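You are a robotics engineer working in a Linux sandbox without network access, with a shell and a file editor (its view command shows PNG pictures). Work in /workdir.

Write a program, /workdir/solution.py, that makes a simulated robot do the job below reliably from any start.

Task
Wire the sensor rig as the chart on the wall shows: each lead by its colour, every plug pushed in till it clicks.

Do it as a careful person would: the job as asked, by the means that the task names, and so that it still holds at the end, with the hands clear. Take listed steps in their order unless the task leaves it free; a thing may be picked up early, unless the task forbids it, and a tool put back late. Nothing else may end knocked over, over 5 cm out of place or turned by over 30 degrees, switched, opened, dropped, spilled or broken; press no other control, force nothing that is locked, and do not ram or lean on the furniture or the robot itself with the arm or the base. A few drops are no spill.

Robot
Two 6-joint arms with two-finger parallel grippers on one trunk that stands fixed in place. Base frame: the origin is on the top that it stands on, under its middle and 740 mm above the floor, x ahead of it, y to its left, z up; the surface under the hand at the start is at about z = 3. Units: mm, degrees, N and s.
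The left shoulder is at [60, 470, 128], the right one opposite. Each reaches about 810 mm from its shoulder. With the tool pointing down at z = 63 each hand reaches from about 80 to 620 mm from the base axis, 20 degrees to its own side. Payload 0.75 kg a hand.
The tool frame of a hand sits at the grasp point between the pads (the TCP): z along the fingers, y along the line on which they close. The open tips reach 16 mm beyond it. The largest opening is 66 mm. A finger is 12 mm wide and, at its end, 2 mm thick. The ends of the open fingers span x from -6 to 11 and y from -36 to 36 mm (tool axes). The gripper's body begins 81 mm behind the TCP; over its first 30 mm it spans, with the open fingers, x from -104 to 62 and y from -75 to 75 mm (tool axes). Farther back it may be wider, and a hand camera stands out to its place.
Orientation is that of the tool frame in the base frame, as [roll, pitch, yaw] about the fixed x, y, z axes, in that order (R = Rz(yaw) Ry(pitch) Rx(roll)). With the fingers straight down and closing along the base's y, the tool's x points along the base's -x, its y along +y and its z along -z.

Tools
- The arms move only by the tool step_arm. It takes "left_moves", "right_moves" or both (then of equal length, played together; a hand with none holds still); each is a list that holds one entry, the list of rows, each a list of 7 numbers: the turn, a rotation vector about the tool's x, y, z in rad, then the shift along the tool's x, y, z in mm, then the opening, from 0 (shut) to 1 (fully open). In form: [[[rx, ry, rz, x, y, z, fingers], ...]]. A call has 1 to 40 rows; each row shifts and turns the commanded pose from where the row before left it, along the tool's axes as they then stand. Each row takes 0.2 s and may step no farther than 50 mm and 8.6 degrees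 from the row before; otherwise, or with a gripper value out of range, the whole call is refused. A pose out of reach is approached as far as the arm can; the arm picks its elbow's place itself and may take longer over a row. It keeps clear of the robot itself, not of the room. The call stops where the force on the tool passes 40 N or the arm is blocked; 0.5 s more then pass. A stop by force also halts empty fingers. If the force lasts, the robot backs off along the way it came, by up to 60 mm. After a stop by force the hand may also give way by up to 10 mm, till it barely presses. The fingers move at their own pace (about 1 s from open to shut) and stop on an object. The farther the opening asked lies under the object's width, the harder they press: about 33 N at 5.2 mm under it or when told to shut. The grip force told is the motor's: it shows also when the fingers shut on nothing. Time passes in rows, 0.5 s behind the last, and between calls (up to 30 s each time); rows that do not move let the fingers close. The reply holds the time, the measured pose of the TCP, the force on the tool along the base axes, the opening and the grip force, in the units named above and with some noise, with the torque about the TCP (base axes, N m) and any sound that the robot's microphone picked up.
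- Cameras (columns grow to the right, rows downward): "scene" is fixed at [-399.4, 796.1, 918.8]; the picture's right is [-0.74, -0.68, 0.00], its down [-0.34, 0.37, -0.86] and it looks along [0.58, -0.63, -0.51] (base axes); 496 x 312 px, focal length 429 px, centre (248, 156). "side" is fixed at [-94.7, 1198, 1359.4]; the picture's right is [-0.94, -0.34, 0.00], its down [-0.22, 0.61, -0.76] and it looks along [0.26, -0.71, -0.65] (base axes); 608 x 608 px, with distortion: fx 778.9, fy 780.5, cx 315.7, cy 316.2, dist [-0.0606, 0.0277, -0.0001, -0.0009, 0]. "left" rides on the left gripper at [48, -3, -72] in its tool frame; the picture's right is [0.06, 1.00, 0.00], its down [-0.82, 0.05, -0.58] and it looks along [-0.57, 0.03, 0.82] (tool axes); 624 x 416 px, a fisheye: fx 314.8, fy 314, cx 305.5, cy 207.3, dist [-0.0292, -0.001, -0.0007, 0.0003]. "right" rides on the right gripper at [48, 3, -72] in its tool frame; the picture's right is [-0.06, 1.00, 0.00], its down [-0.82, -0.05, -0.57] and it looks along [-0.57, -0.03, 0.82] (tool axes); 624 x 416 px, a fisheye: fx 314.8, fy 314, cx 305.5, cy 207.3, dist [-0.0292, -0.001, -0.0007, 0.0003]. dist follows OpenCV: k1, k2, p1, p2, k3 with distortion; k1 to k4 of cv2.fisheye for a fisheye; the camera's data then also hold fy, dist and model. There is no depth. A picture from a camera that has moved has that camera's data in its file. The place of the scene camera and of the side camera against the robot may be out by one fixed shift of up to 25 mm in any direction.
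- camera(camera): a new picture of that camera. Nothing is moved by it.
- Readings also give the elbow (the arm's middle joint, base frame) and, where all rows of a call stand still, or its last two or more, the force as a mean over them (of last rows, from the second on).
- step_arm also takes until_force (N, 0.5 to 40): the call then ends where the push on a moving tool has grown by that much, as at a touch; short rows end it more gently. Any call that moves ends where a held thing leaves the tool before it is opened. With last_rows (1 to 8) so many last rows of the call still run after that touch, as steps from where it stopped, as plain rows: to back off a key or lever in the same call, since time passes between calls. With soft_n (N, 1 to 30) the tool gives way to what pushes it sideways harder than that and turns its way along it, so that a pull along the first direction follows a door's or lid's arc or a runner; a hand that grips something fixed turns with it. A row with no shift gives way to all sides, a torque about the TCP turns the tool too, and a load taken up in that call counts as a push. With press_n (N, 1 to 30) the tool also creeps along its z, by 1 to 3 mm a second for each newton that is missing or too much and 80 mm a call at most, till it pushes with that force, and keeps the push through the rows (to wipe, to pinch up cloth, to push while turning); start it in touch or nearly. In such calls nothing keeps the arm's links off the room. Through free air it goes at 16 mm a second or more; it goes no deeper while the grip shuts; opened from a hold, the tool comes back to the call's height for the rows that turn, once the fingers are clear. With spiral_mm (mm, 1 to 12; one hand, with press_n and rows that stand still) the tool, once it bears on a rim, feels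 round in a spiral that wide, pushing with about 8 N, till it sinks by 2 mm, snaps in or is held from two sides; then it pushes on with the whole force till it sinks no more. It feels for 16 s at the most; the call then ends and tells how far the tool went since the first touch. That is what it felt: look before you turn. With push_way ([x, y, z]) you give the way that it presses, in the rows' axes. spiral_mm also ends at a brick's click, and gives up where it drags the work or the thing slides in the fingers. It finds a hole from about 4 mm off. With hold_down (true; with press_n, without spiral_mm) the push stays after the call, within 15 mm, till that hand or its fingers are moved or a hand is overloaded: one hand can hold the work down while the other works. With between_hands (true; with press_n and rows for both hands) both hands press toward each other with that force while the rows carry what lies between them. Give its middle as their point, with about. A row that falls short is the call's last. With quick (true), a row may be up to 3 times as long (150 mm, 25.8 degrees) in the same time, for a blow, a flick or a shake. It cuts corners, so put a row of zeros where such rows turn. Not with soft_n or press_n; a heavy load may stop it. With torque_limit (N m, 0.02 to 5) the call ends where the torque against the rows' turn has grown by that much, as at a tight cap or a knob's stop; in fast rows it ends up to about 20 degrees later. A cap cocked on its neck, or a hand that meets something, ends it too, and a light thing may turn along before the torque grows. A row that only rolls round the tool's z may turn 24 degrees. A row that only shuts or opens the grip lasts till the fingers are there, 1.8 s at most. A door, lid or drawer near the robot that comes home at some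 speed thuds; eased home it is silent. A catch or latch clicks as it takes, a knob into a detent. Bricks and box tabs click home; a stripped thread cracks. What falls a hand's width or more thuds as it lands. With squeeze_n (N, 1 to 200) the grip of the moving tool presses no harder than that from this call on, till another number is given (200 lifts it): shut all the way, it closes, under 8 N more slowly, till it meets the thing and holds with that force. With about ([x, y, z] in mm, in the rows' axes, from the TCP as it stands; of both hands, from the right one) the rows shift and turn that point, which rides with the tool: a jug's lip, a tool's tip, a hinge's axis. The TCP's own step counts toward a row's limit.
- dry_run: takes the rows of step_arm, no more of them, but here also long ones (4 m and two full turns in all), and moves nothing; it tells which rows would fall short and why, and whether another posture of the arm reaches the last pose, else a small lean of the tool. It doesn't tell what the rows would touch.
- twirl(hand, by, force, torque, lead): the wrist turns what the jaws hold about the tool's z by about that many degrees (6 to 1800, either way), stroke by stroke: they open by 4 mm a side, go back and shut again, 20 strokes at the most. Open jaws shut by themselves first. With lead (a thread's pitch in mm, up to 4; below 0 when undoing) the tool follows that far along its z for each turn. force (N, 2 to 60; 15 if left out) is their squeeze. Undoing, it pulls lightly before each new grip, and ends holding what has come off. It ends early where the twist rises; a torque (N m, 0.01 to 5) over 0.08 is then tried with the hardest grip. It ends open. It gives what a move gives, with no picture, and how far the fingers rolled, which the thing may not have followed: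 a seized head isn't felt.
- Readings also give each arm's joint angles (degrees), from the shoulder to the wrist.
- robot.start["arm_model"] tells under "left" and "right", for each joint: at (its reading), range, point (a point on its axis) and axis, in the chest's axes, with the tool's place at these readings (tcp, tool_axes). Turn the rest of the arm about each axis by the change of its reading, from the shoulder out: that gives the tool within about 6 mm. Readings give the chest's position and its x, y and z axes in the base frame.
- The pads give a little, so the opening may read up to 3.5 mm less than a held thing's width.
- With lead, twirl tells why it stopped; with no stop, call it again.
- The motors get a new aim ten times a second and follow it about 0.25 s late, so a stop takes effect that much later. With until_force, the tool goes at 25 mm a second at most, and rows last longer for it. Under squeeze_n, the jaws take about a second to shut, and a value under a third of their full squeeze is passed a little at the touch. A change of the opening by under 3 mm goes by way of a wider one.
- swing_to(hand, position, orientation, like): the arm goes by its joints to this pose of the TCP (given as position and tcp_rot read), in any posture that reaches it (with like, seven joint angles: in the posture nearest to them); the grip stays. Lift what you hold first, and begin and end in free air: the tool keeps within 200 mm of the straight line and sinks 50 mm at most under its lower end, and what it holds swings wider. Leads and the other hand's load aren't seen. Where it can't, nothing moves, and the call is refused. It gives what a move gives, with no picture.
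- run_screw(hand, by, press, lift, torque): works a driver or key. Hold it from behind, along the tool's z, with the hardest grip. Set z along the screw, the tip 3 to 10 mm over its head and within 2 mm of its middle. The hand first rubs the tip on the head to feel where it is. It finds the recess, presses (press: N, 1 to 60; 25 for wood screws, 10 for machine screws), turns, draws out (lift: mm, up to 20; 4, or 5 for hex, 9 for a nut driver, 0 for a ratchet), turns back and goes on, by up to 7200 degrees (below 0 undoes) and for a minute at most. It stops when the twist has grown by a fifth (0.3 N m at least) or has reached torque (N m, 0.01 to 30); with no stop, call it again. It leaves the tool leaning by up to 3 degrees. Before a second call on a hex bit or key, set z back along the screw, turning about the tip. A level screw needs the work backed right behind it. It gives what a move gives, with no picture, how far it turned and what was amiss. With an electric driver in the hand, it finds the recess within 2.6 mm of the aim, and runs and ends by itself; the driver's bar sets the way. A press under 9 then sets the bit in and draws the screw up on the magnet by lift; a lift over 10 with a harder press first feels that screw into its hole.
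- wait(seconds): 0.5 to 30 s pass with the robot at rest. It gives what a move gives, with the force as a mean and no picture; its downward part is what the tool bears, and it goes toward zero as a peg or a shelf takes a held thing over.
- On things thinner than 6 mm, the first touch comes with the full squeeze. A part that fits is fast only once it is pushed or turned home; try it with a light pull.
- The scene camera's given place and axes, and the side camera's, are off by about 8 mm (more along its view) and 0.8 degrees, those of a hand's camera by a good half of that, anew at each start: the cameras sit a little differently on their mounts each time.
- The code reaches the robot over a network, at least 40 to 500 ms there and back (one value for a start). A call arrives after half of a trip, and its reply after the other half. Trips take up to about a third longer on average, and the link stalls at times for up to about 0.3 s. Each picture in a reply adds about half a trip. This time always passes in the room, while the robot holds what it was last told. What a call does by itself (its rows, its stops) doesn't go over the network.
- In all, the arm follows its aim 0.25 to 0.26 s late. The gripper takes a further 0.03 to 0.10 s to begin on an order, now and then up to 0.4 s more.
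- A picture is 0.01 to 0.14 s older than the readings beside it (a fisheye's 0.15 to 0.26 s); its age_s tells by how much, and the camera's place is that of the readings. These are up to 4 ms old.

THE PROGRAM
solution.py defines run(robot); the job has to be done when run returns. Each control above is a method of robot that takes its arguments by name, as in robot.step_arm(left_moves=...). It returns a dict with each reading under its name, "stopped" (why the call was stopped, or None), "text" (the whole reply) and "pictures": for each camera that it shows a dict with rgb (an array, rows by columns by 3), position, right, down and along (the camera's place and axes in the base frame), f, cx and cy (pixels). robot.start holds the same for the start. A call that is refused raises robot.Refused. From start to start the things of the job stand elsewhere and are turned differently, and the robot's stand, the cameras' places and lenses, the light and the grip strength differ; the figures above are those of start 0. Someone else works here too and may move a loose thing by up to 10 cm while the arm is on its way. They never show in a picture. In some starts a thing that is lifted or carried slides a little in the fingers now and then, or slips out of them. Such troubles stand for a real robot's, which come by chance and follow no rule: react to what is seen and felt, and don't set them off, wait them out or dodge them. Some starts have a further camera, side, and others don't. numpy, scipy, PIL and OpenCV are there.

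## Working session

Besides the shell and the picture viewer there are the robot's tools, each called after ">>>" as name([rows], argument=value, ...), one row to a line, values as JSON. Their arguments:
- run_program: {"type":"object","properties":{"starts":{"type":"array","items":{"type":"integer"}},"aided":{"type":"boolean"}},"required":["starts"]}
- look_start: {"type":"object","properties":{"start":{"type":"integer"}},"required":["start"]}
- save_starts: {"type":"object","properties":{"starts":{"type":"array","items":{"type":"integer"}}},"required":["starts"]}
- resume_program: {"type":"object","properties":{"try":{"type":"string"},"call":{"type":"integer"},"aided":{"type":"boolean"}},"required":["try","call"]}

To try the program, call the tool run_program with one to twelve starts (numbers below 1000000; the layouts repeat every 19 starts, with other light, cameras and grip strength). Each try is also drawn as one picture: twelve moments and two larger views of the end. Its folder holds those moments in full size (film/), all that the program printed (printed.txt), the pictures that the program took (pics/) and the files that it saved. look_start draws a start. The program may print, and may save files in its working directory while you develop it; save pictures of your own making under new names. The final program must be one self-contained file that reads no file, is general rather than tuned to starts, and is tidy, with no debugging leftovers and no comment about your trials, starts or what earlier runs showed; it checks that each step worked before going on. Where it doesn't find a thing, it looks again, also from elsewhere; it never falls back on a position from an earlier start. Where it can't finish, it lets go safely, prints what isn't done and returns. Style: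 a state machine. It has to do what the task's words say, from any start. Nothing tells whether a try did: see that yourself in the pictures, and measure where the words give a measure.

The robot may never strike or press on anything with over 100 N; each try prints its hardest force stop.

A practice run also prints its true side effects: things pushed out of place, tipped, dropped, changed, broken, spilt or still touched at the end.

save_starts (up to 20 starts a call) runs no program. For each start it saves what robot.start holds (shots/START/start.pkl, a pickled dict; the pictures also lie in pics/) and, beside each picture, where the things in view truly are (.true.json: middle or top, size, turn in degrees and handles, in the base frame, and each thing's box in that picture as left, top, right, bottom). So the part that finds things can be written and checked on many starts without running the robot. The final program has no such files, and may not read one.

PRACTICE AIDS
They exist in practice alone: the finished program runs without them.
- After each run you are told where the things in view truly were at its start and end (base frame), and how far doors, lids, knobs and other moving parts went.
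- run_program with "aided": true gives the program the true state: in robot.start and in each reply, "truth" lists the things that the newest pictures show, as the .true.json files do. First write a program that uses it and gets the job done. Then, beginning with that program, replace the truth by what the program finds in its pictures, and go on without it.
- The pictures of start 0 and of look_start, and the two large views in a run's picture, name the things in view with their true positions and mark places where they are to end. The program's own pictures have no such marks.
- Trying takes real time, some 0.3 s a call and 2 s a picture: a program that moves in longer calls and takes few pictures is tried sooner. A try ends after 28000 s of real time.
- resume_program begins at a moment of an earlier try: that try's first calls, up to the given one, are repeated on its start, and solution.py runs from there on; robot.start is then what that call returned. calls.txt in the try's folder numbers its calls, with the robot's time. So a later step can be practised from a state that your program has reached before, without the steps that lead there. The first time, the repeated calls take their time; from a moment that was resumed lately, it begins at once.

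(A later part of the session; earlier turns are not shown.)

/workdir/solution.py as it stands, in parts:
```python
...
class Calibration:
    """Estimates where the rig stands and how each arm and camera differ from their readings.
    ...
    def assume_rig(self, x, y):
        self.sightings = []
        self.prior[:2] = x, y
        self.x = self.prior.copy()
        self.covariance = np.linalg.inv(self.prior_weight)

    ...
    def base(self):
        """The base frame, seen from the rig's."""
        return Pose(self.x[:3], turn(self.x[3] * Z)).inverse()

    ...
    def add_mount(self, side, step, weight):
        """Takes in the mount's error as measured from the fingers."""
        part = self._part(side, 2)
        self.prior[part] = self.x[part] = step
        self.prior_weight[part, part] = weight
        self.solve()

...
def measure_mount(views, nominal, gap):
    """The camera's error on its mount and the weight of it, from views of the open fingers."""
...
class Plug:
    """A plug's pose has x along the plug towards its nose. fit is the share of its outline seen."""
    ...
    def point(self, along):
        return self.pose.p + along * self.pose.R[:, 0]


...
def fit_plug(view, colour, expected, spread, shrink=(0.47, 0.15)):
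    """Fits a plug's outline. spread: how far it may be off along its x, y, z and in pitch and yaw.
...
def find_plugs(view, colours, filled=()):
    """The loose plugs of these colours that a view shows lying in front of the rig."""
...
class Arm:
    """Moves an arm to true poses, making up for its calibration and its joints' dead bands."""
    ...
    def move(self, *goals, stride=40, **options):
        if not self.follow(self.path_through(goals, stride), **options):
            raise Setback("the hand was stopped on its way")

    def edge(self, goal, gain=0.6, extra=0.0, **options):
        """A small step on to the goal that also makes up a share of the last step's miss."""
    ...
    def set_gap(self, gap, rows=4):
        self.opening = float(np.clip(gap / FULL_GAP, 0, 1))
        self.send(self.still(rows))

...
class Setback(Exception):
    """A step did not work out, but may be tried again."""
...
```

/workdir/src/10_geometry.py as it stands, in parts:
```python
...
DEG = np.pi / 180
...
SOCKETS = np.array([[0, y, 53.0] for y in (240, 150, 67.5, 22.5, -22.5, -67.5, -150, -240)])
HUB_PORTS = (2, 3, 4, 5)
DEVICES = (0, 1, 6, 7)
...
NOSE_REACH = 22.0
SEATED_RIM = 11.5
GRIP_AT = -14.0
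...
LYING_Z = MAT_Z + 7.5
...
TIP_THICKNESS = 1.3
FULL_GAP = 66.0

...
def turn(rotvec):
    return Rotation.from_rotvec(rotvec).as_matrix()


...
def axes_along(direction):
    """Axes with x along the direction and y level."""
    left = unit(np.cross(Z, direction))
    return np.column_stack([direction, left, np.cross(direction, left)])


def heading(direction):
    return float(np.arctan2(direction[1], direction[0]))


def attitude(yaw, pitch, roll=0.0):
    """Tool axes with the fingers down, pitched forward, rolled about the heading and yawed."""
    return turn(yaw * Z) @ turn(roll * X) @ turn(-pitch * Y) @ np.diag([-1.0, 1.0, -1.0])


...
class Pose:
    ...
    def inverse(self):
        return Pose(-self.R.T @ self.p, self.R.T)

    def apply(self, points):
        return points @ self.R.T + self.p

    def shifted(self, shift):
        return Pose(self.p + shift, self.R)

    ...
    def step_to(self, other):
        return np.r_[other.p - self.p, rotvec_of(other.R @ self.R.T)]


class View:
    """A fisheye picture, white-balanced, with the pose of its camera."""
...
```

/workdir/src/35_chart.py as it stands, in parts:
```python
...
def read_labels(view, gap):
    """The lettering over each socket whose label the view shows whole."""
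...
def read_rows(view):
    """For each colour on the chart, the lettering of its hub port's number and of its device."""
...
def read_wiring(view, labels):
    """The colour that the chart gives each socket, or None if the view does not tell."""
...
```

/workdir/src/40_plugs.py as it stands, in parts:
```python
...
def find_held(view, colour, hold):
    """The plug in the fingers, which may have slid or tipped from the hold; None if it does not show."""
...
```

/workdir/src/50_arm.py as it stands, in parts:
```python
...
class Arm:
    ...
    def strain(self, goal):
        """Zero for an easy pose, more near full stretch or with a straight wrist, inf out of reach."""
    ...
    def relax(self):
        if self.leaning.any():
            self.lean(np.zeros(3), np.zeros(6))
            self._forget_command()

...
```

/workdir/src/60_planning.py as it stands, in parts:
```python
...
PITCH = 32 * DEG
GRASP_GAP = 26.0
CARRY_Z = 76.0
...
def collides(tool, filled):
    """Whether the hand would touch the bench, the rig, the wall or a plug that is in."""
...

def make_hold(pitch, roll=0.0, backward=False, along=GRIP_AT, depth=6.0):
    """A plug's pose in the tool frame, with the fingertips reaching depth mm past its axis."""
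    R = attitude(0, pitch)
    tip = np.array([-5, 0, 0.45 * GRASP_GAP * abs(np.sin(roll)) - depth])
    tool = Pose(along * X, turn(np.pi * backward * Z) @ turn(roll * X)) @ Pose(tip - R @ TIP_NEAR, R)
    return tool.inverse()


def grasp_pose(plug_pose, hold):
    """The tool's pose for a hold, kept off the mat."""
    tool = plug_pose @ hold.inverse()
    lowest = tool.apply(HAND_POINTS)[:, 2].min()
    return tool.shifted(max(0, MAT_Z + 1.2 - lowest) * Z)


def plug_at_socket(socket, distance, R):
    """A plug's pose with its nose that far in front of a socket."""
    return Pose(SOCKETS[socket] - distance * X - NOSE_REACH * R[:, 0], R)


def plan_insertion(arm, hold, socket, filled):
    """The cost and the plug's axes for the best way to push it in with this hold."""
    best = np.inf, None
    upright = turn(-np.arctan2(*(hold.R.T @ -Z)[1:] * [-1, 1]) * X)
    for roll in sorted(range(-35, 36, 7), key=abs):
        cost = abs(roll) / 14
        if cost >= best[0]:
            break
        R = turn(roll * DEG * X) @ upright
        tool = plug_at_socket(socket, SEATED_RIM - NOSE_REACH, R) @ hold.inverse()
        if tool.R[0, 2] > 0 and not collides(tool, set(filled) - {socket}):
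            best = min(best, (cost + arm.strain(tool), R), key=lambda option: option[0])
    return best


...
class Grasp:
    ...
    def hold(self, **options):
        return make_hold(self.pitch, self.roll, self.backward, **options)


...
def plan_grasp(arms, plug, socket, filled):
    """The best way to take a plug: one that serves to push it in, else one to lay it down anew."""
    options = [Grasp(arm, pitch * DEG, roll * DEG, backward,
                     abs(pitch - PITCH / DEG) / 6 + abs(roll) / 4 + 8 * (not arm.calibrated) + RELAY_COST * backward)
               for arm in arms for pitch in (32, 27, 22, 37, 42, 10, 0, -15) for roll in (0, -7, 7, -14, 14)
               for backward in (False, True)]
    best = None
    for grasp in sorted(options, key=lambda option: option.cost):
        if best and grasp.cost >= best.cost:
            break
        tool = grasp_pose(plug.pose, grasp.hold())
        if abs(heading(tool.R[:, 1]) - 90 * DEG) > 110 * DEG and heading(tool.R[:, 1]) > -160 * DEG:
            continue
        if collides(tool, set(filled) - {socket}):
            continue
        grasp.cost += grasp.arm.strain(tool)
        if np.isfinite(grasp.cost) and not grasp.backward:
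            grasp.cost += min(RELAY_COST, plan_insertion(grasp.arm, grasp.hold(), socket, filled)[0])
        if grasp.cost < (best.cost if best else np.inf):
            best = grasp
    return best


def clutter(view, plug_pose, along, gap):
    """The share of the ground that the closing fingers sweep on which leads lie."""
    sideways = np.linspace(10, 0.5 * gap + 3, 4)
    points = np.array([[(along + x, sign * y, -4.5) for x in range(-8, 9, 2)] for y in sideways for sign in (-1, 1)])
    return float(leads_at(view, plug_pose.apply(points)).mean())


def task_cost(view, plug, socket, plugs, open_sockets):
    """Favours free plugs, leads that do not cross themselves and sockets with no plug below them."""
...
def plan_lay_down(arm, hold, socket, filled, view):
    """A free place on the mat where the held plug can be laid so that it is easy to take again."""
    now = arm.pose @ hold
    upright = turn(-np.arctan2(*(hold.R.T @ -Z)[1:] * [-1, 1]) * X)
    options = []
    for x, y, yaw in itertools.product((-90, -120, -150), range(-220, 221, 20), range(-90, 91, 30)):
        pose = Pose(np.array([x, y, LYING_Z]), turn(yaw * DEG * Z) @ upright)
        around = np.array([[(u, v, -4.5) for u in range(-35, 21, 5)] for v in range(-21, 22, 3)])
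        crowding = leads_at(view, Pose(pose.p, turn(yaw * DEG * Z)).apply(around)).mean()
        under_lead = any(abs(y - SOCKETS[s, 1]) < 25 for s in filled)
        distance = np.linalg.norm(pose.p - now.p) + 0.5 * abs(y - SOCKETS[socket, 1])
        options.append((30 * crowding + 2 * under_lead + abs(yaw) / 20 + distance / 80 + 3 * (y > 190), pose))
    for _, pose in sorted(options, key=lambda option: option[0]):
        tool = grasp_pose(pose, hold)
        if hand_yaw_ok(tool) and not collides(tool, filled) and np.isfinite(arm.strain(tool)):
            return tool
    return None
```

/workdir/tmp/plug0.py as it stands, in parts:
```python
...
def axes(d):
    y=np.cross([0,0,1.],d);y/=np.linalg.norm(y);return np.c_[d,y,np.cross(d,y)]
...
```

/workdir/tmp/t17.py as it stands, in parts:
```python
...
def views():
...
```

```bash
cd /workdir && python3 - <<'E'
s=open('src/60_planning.py').read()
s=s.replace('''    upright = turn(-np.arctan2(*(hold.R.T @ -Z)[1:] * [-1, 1]) * X)
    for roll''','''    for roll''').replace("R = turn(roll * DEG * X) @ upright","R = turn(roll * DEG * X)")
s=s.replace("if tool.R[0, 2] > 0 and","if tool.R[0, 0] < 0 and")
s=s.replace('''    upright = turn(-np.arctan2(*(hold.R.T @ -Z)[1:] * [-1, 1]) * X)
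''','').replace("turn(yaw * DEG * Z) @ upright","turn(yaw * DEG * Z)").replace("Pose(pose.p, turn(yaw * DEG * Z)).apply(around)","pose.apply(around)")
s=s.replace('''        if abs(heading(tool.R[:, 1]) - 90 * DEG) > 110 * DEG and heading(tool.R[:, 1]) > -160 * DEG:
            continue
        if collides(tool, set(filled) - {socket}):
''','''        if not can_come_down(tool, filled):
''')
s=s.replace("if hand_yaw_ok(tool) and not collides(tool, filled) and","if can_come_down(tool, filled) and")
s=s.replace("plan_insertion(grasp.arm, grasp.hold(), socket, filled)","plan_insertion(grasp.arm, levelled(grasp.hold()), socket, filled)")
s=s.replace("not collides(tool, set(filled) - {socket})","not collides(tool, filled)")
s=s.replace('''def make_hold(''','''def can_come_down(tool, filled):
    """Whether the hand gets there from above, without turning its back on the rig."""
    return tool.R[1, 1] > np.cos(110 * DEG) and not any(collides(tool.shifted(h * Z), filled) for h in range(0, 61, 12))


def levelled(hold):
    """The same hold with the round plug's y axis along the line on which the fingers close."""
    return Pose(hold.p, hold.R @ turn(np.arctan(hold.R[1, 2] / hold.R[1, 1]) * X))


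def make_hold(''')
open('src/60_planning.py','w').write(s)
E
cat > src/70_job.py <<'E'
# ---------------------------------------------------------------- the job

def viewpoints(*rows):
    return [Pose(np.array(row[:3], float), attitude(row[3] * DEG, row[4] * DEG)) for row in rows]


# Poses of the hand as x, y, z, yaw and pitch; those for searching and parking are in the base frame.
SEARCH_VIEWS = viewpoints((290, -200, 240, 0, 38), (250, -120, 260, 0, 42), (290, -300, 240, 0, 38),
                          (340, -200, 220, 0, 30), (280, -20, 260, 10, 38))
PARKING = dict(zip(("right", "left"), viewpoints((300, -420, 260, 0, 0), (300, 360, 260, 0, 0))))
CALIBRATION_VIEWS = {
    "right": viewpoints((-190, 0, 230, 0, 5), (-170, -120, 150, 20, 25), (-90, -20, 100, 0, 32), (-110, 110, 130, 10, 32)),
    "left": viewpoints((-190, 190, 210, -25, 30), (-170, 170, 220, -15, 5), (-110, 250, 130, -20, 30), (-90, 200, 105, 0, 32))}
CHART_VIEWS = viewpoints((-220, 0, 250, 0, 45), (-250, 0, 280, 0, 55), (-200, 60, 260, 0, 50), (-200, -60, 260, 0, 50),
                         (-170, 0, 200, 0, 35))
OVERVIEWS = viewpoints((-215, 0, 215, 0, 8), (-190, 170, 180, 10, 15), (-190, -170, 190, -10, 10), (-280, 0, 240, 0, -12),
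                       (-120, 90, 150, 0, 20), (-120, -90, 150, 0, 20))
INSPECTION_VIEWS = viewpoints((-130, 120, 150, 0, 32), (-130, -120, 150, 0, 30), (-130, 0, 150, 0, 32),
                              (-120, 190, 150, 15, 30), (-120, -200, 150, 0, 25))
SOCKET_NAMES = ("the far left device", "the near left device", "hub port 1", "hub port 2", "hub port 3", "hub port 4",
                "the near right device", "the far right device")
MOST_SETBACKS = 40


class Job:
    """Each state is a method that returns the next one; a Setback leads to the state recover."""

    def __init__(self, robot):
        self.calibration = Calibration(robot.start)
        self.arms = [Arm(robot, side, self.calibration) for side in ("right", "left")]
        self.arm = self.arms[0]
        self.views = []
        self.wiring = {}
        self.filled = set()
        self.proud = {}
        self.failures = []
        self.setbacks = 0
        self.plug = self.socket = self.grasp = self.hold = self.overview = None
        self.misses = 0

    def run(self):
        state = self.find_rig
        while state:
            try:
                state = state()
            except Setback as setback:
                print(f"{state.__name__}: {setback}")
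                self.setbacks += 1
                if state == self.give_up:
                    break
                if state == self.recover:
                    self.hold = None
                state = self.recover if self.setbacks < MOST_SETBACKS else self.give_up
        left_open = [name for socket, name in enumerate(SOCKET_NAMES) if socket not in self.filled]
        print("Not plugged in: " + ", ".join(left_open) if left_open else "The rig is wired as the chart shows.")

    # ---- helpers

    def rise(self):
        pose = self.arm.pose
        if pose.p[2] < 130:
            self.arm.move(pose.shifted((140 - pose.p[2]) * Z - 15 * X))

    def park(self, arm):
        arm.opening = 1.0
        arm.move(self.calibration.base @ PARKING[arm.side])

    def take_turn(self, arm):
        if arm is not self.arm:
            self.rise()
            self.park(self.arm)
            self.arm = arm

    def look_from(self, pose, match=0):
        self.rise()
        self.arm.opening = 1.0
        self.arm.move(pose)
        return self.arm.look(self.filled, match)

    def calibrate(self, views):
        """Learns how the arm and its camera differ from their readings."""
        arm = self.arm
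        for pose in CALIBRATION_VIEWS[arm.side]:
            views.append(self.look_from(pose, match=0 if self.filled else 3))
            if not arm.calibrated and len(views) >= 3:
                mount = measure_mount(views, self.calibration.mounts[arm.side], arm.gap)
                if mount:
                    self.calibration.add_mount(arm.side, *mount)
                    arm.calibrated = True
        arm.calibrated &= sum(view.located for view in views) >= 3
        if not arm.calibrated:
            raise Setback(f"the {arm.side} arm could not be calibrated")

    def measure_hold(self):
        """Finds the plug in the fingers; gives how far the picture puts its nose from the readings."""
        arm = self.arm
        view = arm.look(self.filled)
        plug = find_held(view, self.plug.colour, self.hold) if arm.holding else None
        if plug is None:
            raise Setback("the plug does not show in the fingers")
        self.hold = view.tool.inverse() @ plug.pose
        return plug.point(NOSE_REACH) - self.nose()

    def nose(self):
        return (self.arm.pose @ self.hold).apply(NOSE_REACH * X)

    def draw_clear(self):
        """Draws the held plug back from the rig and lifts it."""
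        pose, nose = self.arm.pose, self.nose()
        back = pose.shifted(-max(0, nose[0] + 52) * X)
        if nose[2] < 30:
            back = back.shifted(10 * Z)
        self.arm.move(back, back.shifted(max(0, CARRY_Z - (back @ self.hold).p[2]) * Z), stride=15)

    def lower(self, tool):
        self.arm.move(tool.shifted(26 * Z), stride=8)
        for height, gain in ((20, 1), (14, 0.6), (8, 0.5), (3.5, 0.5), (0, 0.5)):
            self.arm.edge(tool.shifted(height * Z), gain)

    # ---- states

    def find_rig(self):
        right, left = self.arms
        self.calibration.assume_rig(*RIG_GUESS)
        if self.calibration.base.inverse().apply(left.pose.p)[1] < 300:
            self.park(left)
        for pose in SEARCH_VIEWS:
            self.views = [self.look_from(self.calibration.base @ pose, match=6)]
            if self.views[0].located:
                self.calibrate(self.views)
                return self.read_chart
        raise Setback("the rig was not found")

    def read_chart(self):
        labels = {socket: [] for socket in range(len(SOCKETS))}
        for pose in CHART_VIEWS:
            self.views.append(self.look_from(pose))
            for view in self.views:
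                for socket, letters in read_labels(view, FULL_GAP).items() if view.located else ():
                    labels[socket].append(letters)
            self.wiring = read_wiring(self.views[-1], labels)
            self.views = []
            if self.wiring:
                return self.survey
        raise Setback("the chart could not be read")

    def survey(self):
        """Looks over the loose plugs and chooses the next one, its socket and its grasp."""
        self.take_turn(self.arms[0])
        open_sockets = [socket for socket in self.wiring if socket not in self.filled]
        for pose in OVERVIEWS if open_sockets else ():
            self.overview = view = self.look_from(pose)
            plugs = find_plugs(view, {self.wiring[socket] for socket in open_sockets}, self.filled)
            tasks = [(plug, socket) for plug in plugs for socket in open_sockets if self.wiring[socket] == plug.colour]

            def cost(task):
                mates = [socket for socket in open_sockets if self.wiring[socket] == task[0].colour]
                return task_cost(view, *task, plugs, mates) + 4 * self.attempts(task[0])

            for plug, socket in sorted(tasks, key=cost):
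                if self.choose(plug, socket):
                    return self.approach
        return self.inspect

    def attempts(self, plug):
        return sum(colour == plug.colour and np.linalg.norm(place - plug.pose.p) < 30 for colour, place in self.failures)

    def choose(self, plug, socket):
        self.plug, self.socket, self.hold, self.misses = plug, socket, None, 0
        self.grasp = plan_grasp(self.arms, plug, socket, self.filled)
        return self.grasp is not None

    def approach(self):
        """Hovers over the plug and makes sure that it still lies there."""
        self.take_turn(self.grasp.arm)
        if not self.arm.calibrated:
            self.calibrate([])
        tool = grasp_pose(self.plug.pose, self.grasp.hold())
        self.arm.opening = GRASP_GAP / FULL_GAP
        self.arm.move(tool.shifted(100 * Z), tool.shifted(42 * Z))
        self.view = self.arm.look(self.filled)
        plug = fit_plug(self.view, self.plug.colour, self.plug.pose, (15, 15, 3, 0.08, 0.5))
        if plug.fit < 0.55 or plug.blur > 0.5 or np.linalg.norm(plug.pose.p - self.plug.pose.p) > 12:
            self.failures.append((self.plug.colour, self.plug.pose.p))
            raise Setback("the plug is not where it was seen")
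        self.plug = plug
        return self.take

    def take(self):
        arm, plug = self.arm, self.plug
        ways = [(along, gap) for gap in (GRASP_GAP, 22) for along in (GRIP_AT, GRIP_AT + 5, GRIP_AT - 3)]
        ways.sort(key=lambda way: round(20 * clutter(self.view, plug.pose, *way)))
        attempts = self.attempts(plug)
        along, gap = ways[attempts // 2 % len(ways)]
        self.failures.append((plug.colour, plug.pose.p))
        arm.opening = gap / FULL_GAP
        self.lower(grasp_pose(plug.pose, self.grasp.hold(along=along, depth=(6, 3)[attempts % 2])))
        arm.set_gap(0)
        if not 11.5 < arm.gap < 16:
            raise Setback(f"the fingers closed to {arm.gap} mm, which is not a plug's width")
        self.hold = levelled(arm.pose.inverse() @ plug.pose)
        self.draw_clear()
        self.measure_hold()
        return self.line_up

    def line_up(self):
        """Brings the plug's nose to the mouth of the socket."""
        arm = self.arm
        _, self.axes = plan_insertion(arm, self.hold, self.socket, self.filled)
        if self.axes is None or self.misses >= 3:
            return self.lay_down
        self.bias = np.zeros(3)
        over = self.goal(58)
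        arm.move(over.shifted((CARRY_Z - SOCKETS[self.socket, 2]) * Z), self.goal(45))
        arm.move(self.goal(30), stride=5)
        arm.edge(self.goal(26), 1)
        arm.edge(self.goal(21))
        before = self.nose()
        self.bias = self.measure_hold()
        if np.linalg.norm(self.nose() - before) > 3:
            self.misses += 1
            self.draw_clear()
            return self.line_up
        for distance in (16, 12, 8, 5, 3):
            arm.edge(self.goal(distance))
        for distance in (2.5, 2, 1.5):
            if np.linalg.norm(self.entry()[1:]) > 1:
                arm.edge(self.goal(distance))
        return self.push

    def goal(self, distance):
        return (plug_at_socket(self.socket, distance, self.axes) @ self.hold.inverse()).shifted(-self.bias)

    def entry(self):
        """Where the nose is from the socket's mouth."""
        return self.nose() + self.bias - SOCKETS[self.socket]

    def push(self):
        """Pushes harder and harder along the socket's axis till the plug clicks."""
        arm = self.arm
        arm.clicked = False
        arm.edge(self.goal(0))
        arm.edge(self.goal(-2.5), 0.3)
        for force in np.arange(3, 34, 2.5):
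            depth = self.entry()[0]
            if arm.clicked or arm.force[0] < -33 or force > 8 and depth < 1.5:
                break
            arm.lean(force * X, 0.4 * arm.pose.step_to(self.goal(-depth)))
        arm.relax()
        if arm.clicked:
            return self.release
        print(f"push: no click with the nose {self.entry()[0]:.0f} mm in")
        self.misses += 1
        self.draw_clear()
        self.measure_hold()
        return self.line_up

    def release(self):
        self.filled.add(self.socket)
        self.hold = None
        self.arm.set_gap(GRASP_GAP)
        self.arm.move(self.arm.pose.shifted(45 * self.axes[:, 2] - 10 * X), stride=20)
        return self.survey

    def lay_down(self):
        """Lays the held plug on the mat, to take it anew."""
        tool = plan_lay_down(self.arm, self.hold, self.socket, self.filled, self.overview)
        if tool is None:
            raise Setback("there is no place to lay the plug down")
        self.arm.move(tool.shifted((CARRY_Z - LYING_Z) * Z))
        self.lower(tool)
        self.hold = None
        self.setbacks += 1
        self.arm.set_gap(GRASP_GAP)
        return self.survey if self.setbacks < MOST_SETBACKS else self.give_up

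    def inspect(self):
        """Checks in close pictures that every socket has its plug, and all the way in."""
        found = {}
        for pose in INSPECTION_VIEWS:
            view = self.look_from(pose)
            for socket, colour in self.wiring.items():
                if socket not in found and abs(SOCKETS[socket, 1] - pose.p[1]) < 135:
                    plug = find_in_socket(view, colour, socket)
                    if plug:
                        found[socket] = plug
            if len(found) == len(self.wiring):
                break
        self.filled = {socket for socket in self.filled & set(found) if found[socket].pose.p[0] > -SEATED_RIM - 3}
        if len(self.filled) == len(self.wiring):
            return self.finish
        for socket in set(found) - self.filled:
            if self.choose(found[socket], socket):
                return self.approach
        raise Setback("a plug is missing")

    def recover(self):
        """Gets the hand free, keeping a plug that it holds well."""
        arm = self.arm
        arm.relax()
        if arm.holding and self.hold is not None:
            self.misses += 1
            self.draw_clear()
            return self.line_up if self.misses < 5 else self.let_go
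        return self.let_go

    def let_go(self):
        arm = self.arm
        if arm.holding and self.hold is not None:
            height = (arm.pose @ self.hold).p[2] - LYING_Z
            self.hold = None
            arm.move(arm.pose.shifted(-(height - 4) * Z), stride=12)
        if arm.opening == 0:
            arm.set_gap(GRASP_GAP)
        self.rise()
        return self.survey if self.wiring else self.find_rig

    def finish(self):
        self.rise()
        self.park(self.arm)

    def give_up(self):
        self.arm.relax()
        self.let_go()
        self.finish()


def run(robot):
    Job(robot).run()
E
sed -i 's/^FULL_GAP = 66.0/FULL_GAP = 66.0/; s/^# The rig.s face.$/# The rig: where the search for it begins (base frame), and its face.\nRIG_GUESS = (500, -200)/' src/10_geometry.py
cat > tmp/debug.py <<'E'


import pickle,time,builtins
np.set_printoptions(precision=1,suppress=True,linewidth=200)
LOG=open('log.txt','w')
def log(*a): builtins.print(*a,file=LOG,flush=True)
def print(*a): log('!!',*a);builtins.print(*a)
REC=[];JOB=[]
def _wrap(name):
    f=getattr(Job,name)
    def g(self):
        JOB[:]=[self]
        try: return f(self)
        finally:
            a=self.arm;x=''
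            if name=='survey' and self.grasp: G=self.grasp;x=f'{self.plug.colour} {self.plug.pose.p} h{heading(self.plug.pose.R[:,0])/DEG:.0f} -> {self.socket} {G.arm.side} p{G.pitch/DEG:.0f} r{G.roll/DEG:.0f} b{G.backward:d} c{G.cost:.1f}'
            if name=='approach': x=f'{self.plug.pose.p} tilt {self.plug.pose.R[2,0]/DEG:.0f} fit {self.plug.fit:.2f} clutter {clutter(self.view,self.plug.pose,GRIP_AT,26):.2f}' if hasattr(self,'view') else ''
            if name=='take': x=f'gap {a.gap} hold {self.hold and self.hold.p}'
            if name in('line_up','push') and self.hold is not None and getattr(self,'axes',None) is not None: x=f'entry {self.entry()} bias {self.bias} hold {self.hold.p} pitch {np.arcsin(a.pose.R[0,2])/DEG:.0f} roll {np.arcsin(self.axes[2,1])/DEG:.0f} F {getattr(a,"peak",0):.0f}'
            if name=='read_chart': x=str(self.wiring)
            if name=='find_rig': x=str([v.located for v in self.views])+str(self.calibration.x[:3])
            if name not in('release',): log(f'{a.reply["clock"]:.0f}s pic{len(REC)}',name,x)
    g.__name__=name
    setattr(Job,name,g)
for n in 'find_rig read_chart survey approach take line_up push release lay_down inspect recover let_go give_up'.split(): _wrap(n)
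_lean=Arm.lean
def lean(self,force,steer):
    if force.any(): self.peak=force[0]
    return _lean(self,force,steer)
Arm.lean=lean
_read=Arm._read
def read(self,r):
    if r.get('heard') and r['heard']!='snap': log('heard',r['heard'])
    return _read(self,r)
Arm._read=read
_fis=find_in_socket
def find_in_socket(view,colour,socket):
    p=_fis(view,colour,socket);log('  in socket',socket,p and (np.round(p.pose.p[0]+SEATED_RIM,1).item(),round(float(p.fit),2)));return p
_look=Arm.look
def look(self,filled=(),match=0):
    cam=self.robot.camera
    class Spy:
        def camera(s,**k):
            s.r=cam(**k);return s.r
    robot=self.robot;self.robot=spy=Spy()
    try: v=_look(self,filled,match)
    finally: self.robot=robot
    REC.append(dict(pic=spy.r['pictures'][self.side],truth=spy.r.get('truth'),side=self.side,q=self.q,gap=self.gap,filled=tuple(filled),match=match,pose=(v.pose.p,v.pose.R),tool=(v.tool.p,v.tool.R),located=v.located))
    return v
Arm.look=look
def run(robot):
    try: Job(robot).run()
    finally:
        for r in REC: r['pic']={k:x for k,x in r['pic'].items() if k!='rgb'}
        pickle.dump(REC,open('rec.pkl','wb'))
E
cat > tmp/build.sh <<'E'
cd /workdir
if [ "$1" = final ]; then cat src/[1-7]*.py > solution.py; else cat src/[1-7]*.py tmp/debug.py > solution.py; fi
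python3 -m pyflakes solution.py 2>/dev/null | head; python3 -c "import ast;ast.parse(open('solution.py').read())"
E
cat > tmp/t22.py <<'E'
import glob,pickle,time
for f in sorted(glob.glob('src/[1-7]*.py')): exec(open(f).read())
np.set_printoptions(precision=2,suppress=True,linewidth=170)
R=pickle.load(open('runs/011_start0/rec.pkl','rb'));S=pickle.load(open(f'shots/0/start.pkl','rb'))
V=[]
for r in R[:5]:
    v=View(r['pic']);v.pose=Pose(*r['pose']);V.append(v)
class Rb: start=S
J=Job(Rb);cal=J.calibration;cal.assume_rig(528,-200)
labels={s:[] for s in range(8)}
for v in V:
    v.tool=v.pose@cal.mount('right').inverse()
    for s,l in read_labels(v,66).items(): labels[s].append(l)
print({s:len(l) for s,l in labels.items()});t=time.time();print(read_wiring(V[0],labels),time.time()-t)
rows=read_rows(V[0])
for words,sockets in zip(zip(*rows.values()),(HUB_PORTS,DEVICES)): print(np.array([[max(w@l for l in labels[s]) for s in sockets] for w in words]))
for x in (478,528):
    cal.assume_rig(x,-200);r,l=J.arms;r.calibrated=True
    print([[round(r.strain(p),1) for p in L] for L in ([cal.base@p for p in SEARCH_VIEWS],CALIBRATION_VIEWS['right'],CHART_VIEWS,OVERVIEWS,INSPECTION_VIEWS)],[round(l.strain(p),1) for p in CALIBRATION_VIEWS['left']])
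    for s in range(8):
        c,A=plan_insertion(r,make_hold(PITCH),s,());print(s,round(c,1),A is not None and round(np.arcsin(A[2,1])/DEG),end=' | ')
    print()
import json
for st in range(19):
    S=pickle.load(open(f'shots/{st}/start.pkl','rb'));x=528 if st in(0,17,18) else 478;cal.assume_rig(x,-200);T={}
    for f in glob.glob(f'shots/{st}/pics/*.true.json'):
        d=json.load(open(f))
        for t in (d if isinstance(d,list) else d['things']):
            if t['name'].endswith('plug'): T[tuple(t['centre'])]=t
    out=[];t0=time.time()
    for t in T.values():
        d=np.array([np.cos((t['yaw']+90)*DEG),np.sin((t['yaw']+90)*DEG),0]);P=np.array(t['centre'])-[x,-200,0]+5.5*d;P[2]=10.5
        c=t['name'].split()[0];g=plan_grasp(J.arms,Plug(c,Pose(P,axes_along(d))),dict(blue=1,yellow=0,green=7,orange=6)[c],())
        out.append(f'{c[0]}:{g.arm.side[0]}{g.pitch/DEG:.0f}/{g.roll/DEG:.0f}/{g.cost:.0f}' if g else 'NONE')
    print(st,' '.join(sorted(out)),round(time.time()-t0,1))
E
python3 tmp/t22.py 2>&1 | sed 's/np.float64//g'
```

```text
{0: 1, 1: 0, 2: 4, 3: 5, 4: 5, 5: 5, 6: 1, 7: 1}
None 0.5071425437927246
[[0.97 0.59 0.55 0.19]
 [0.42 0.59 0.94 0.41]
 [0.51 0.94 0.7  0.17]
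 [0.08 0.15 0.34 0.96]]
Traceback (most recent call last):
  File "/workdir/tmp/t22.py", line 16, in <module>
    for words,sockets in zip(zip(*rows.values()),(HUB_PORTS,DEVICES)): print(np.array([[max(w@l for l in labels[s]) for s in sockets] for w in words]))
                                                                                        ~~~^^^^^^^^^^^^^^^^^^^^^^^^
ValueError: max() iterable argument is empty
```

```bash
cd /workdir && ls -la . src tmp && wc -l src/* && cat tmp/build.sh tmp/debug.py
```

```text
.:
total 76
drwxr-xr-x  8 agent agent  4096 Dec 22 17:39 .
drwxr-xr-x 22 root  root   4096 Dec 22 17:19 ..
drwxr-xr-x  2 agent agent  4096 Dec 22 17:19 pics
drwxr-xr-x 14 agent agent  4096 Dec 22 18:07 runs
drwxr-xr-x 21 agent agent  4096 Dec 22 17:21 shots
-rw-r--r--  1 agent agent 43358 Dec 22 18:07 solution.py
drwxr-xr-x  2 agent agent  4096 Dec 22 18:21 src
drwxr-xr-x  3 agent agent  4096 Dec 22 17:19 start0
drwxr-xr-x  2 agent agent  4096 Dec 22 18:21 tmp

src:
total 92
drwxr-xr-x 2 agent agent  4096 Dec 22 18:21 .
drwxr-xr-x 8 agent agent  4096 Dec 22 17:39 ..
-rw-r--r-- 1 agent agent  8805 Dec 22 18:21 10_geometry.py
-rw-r--r-- 1 agent agent 10368 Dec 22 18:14 20_calibration.py
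-rw-r--r-- 1 agent agent  8548 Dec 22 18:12 30_rig.py
-rw-r--r-- 1 agent agent  4504 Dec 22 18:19 35_chart.py
-rw-r--r-- 1 agent agent  7868 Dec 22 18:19 40_plugs.py
-rw-r--r-- 1 agent agent  6819 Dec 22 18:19 50_arm.py
-rw-r--r-- 1 agent agent  6467 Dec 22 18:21 60_planning.py
-rw-r--r-- 1 agent agent 14022 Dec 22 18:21 70_job.py

tmp:
total 156108
drwxr-xr-x 2 agent agent     4096 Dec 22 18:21 .
drwxr-xr-x 8 agent agent     4096 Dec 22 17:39 ..
-rw-r--r-- 1 agent agent   481947 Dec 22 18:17 a.png
-rw-r--r-- 1 agent agent     1888 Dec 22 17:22 base.py
-rw-r--r-- 1 agent agent      239 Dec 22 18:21 build.sh
-rw-r--r-- 1 agent agent 46375496 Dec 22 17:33 d0.pkl
-rw-r--r-- 1 agent agent 46363926 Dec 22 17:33 d4.pkl
-rw-r--r-- 1 agent agent 46329755 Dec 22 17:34 d7.pkl
-rw-r--r-- 1 agent agent     2771 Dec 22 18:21 debug.py
-rw-r--r-- 1 agent agent     3983 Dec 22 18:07 exp_common.py
-rw-r--r-- 1 agent agent     1724 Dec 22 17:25 geo.py
-rw-r--r-- 1 agent agent     1336 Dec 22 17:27 kin.py
-rw-r--r-- 1 agent agent      604 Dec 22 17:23 m.py
-rw-r--r-- 1 agent agent  3004461 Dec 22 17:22 m_right0.png
-rw-r--r-- 1 agent agent  3378842 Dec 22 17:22 m_right1.png
-rw-r--r-- 1 agent agent  2108409 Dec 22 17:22 m_scene0.png
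-rw-r--r-- 1 agent agent  2322607 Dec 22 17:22 m_scene1.png
-rw-r--r-- 1 agent agent  4376503 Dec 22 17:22 m_side0.png
-rw-r--r-- 1 agent agent  4830748 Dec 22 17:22 m_side1.png
-rw-r--r-- 1 agent agent      902 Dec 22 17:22 mont.py
-rw-r--r-- 1 agent agent      587 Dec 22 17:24 mount.py
-rw-r--r-- 1 agent agent     3617 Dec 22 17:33 plug0.py
-rw-r--r-- 1 agent agent     2968 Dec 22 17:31 rig0.py
-rw-r--r-- 1 agent agent   117241 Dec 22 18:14 sight.pkl
-rw-r--r-- 1 agent agent      402 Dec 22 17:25 t1.py
-rw-r--r-- 1 agent agent     1640 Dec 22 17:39 t10.py
-rw-r--r-- 1 agent agent     1671 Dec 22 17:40 t11.py
-rw-r--r-- 1 agent agent      629 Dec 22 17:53 t12.py
-rw-r--r-- 1 agent agent      403 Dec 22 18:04 t13.py
-rw-r--r-- 1 agent agent     1513 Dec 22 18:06 t14.py
-rw-r--r-- 1 agent agent     1109 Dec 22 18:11 t15.py
-rw-r--r-- 1 agent agent      958 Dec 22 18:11 t16.py
-rw-r--r-- 1 agent agent     2699 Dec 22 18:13 t17.py
-rw-r--r-- 1 agent agent      400 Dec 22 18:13 t18.py
-rw-r--r-- 1 agent agent     1580 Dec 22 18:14 t19.py
-rw-r--r-- 1 agent agent     1252 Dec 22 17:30 t2.py
-rw-r--r-- 1 agent agent      401 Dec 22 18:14 t20.py
-rw-r--r-- 1 agent agent      419 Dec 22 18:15 t21.py
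-rw-r--r-- 1 agent agent     2118 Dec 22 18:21 t22.py
-rw-r--r-- 1 agent agent      754 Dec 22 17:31 t3.py
-rw-r--r-- 1 agent agent     2170 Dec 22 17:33 t4.py
-rw-r--r-- 1 agent agent     2264 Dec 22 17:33 t5.py
-rw-r--r-- 1 agent agent     2144 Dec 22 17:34 t6.py
-rw-r--r-- 1 agent agent     1456 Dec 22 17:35 t7.py
-rw-r--r-- 1 agent agent     1268 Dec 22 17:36 t8.py
-rw-r--r-- 1 agent agent     2336 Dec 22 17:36 t9.py
  229 src/10_geometry.py
  222 src/20_calibration.py
  172 src/30_rig.py
  103 src/35_chart.py
  155 src/40_plugs.py
  158 src/50_arm.py
  146 src/60_planning.py
  329 src/70_job.py
 1514 total
cd /workdir
if [ "$1" = final ]; then cat src/[1-7]*.py > solution.py; else cat src/[1-7]*.py tmp/debug.py > solution.py; fi
python3 -m pyflakes solution.py 2>/dev/null | head; python3 -c "import ast;ast.parse(open('solution.py').read())"


import pickle,time,builtins
np.set_printoptions(precision=1,suppress=True,linewidth=200)
LOG=open('log.txt','w')
def log(*a): builtins.print(*a,file=LOG,flush=True)
def print(*a): log('!!',*a);builtins.print(*a)
REC=[];JOB=[]
def _wrap(name):
    f=getattr(Job,name)
    def g(self):
        JOB[:]=[self]
        try: return f(self)
        finally:
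            a=self.arm;x=''
            if name=='survey' and self.grasp: G=self.grasp;x=f'{self.plug.colour} {self.plug.pose.p} h{heading(self.plug.pose.R[:,0])/DEG:.0f} -> {self.socket} {G.arm.side} p{G.pitch/DEG:.0f} r{G.roll/DEG:.0f} b{G.backward:d} c{G.cost:.1f}'
            if name=='approach': x=f'{self.plug.pose.p} tilt {self.plug.pose.R[2,0]/DEG:.0f} fit {self.plug.fit:.2f} clutter {clutter(self.view,self.plug.pose,GRIP_AT,26):.2f}' if hasattr(self,'view') else ''
            if name=='take': x=f'gap {a.gap} hold {self.hold and self.hold.p}'
            if name in('line_up','push') and self.hold is not None and getattr(self,'axes',None) is not None: x=f'entry {self.entry()} bias {self.bias} hold {self.hold.p} pitch {np.arcsin(a.pose.R[0,2])/DEG:.0f} roll {np.arcsin(self.axes[2,1])/DEG:.0f} F {getattr(a,"peak",0):.0f}'
            if name=='read_chart': x=str(self.wiring)
            if name=='find_rig': x=str([v.located for v in self.views])+str(self.calibration.x[:3])
            if name not in('release',): log(f'{a.reply["clock"]:.0f}s pic{len(REC)}',name,x)
    g.__name__=name
    setattr(Job,name,g)
for n in 'find_rig read_chart survey approach take line_up push release lay_down inspect recover let_go give_up'.split(): _wrap(n)
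_lean=Arm.lean
def lean(self,force,steer):
    if force.any(): self.peak=force[0]
    return _lean(self,force,steer)
Arm.lean=lean
_read=Arm._read
def read(self,r):
    if r.get('heard') and r['heard']!='snap': log('heard',r['heard'])
    return _read(self,r)
Arm._read=read
_fis=find_in_socket
def find_in_socket(view,colour,socket):
    p=_fis(view,colour,socket);log('  in socket',socket,p and (np.round(p.pose.p[0]+SEATED_RIM,1).item(),round(float(p.fit),2)));return p
_look=Arm.look
def look(self,filled=(),match=0):
    cam=self.robot.camera
    class Spy:
        def camera(s,**k):
            s.r=cam(**k);return s.r
    robot=self.robot;self.robot=spy=Spy()
    try: v=_look(self,filled,match)
    finally: self.robot=robot
    REC.append(dict(pic=spy.r['pictures'][self.side],truth=spy.r.get('truth'),side=self.side,q=self.q,gap=self.gap,filled=tuple(filled),match=match,pose=(v.pose.p,v.pose.R),tool=(v.tool.p,v.tool.R),located=v.located))
    return v
Arm.look=look
def run(robot):
    try: Job(robot).run()
    finally:
        for r in REC: r['pic']={k:x for k,x in r['pic'].items() if k!='rgb'}
        pickle.dump(REC,open('rec.pkl','wb'))
```

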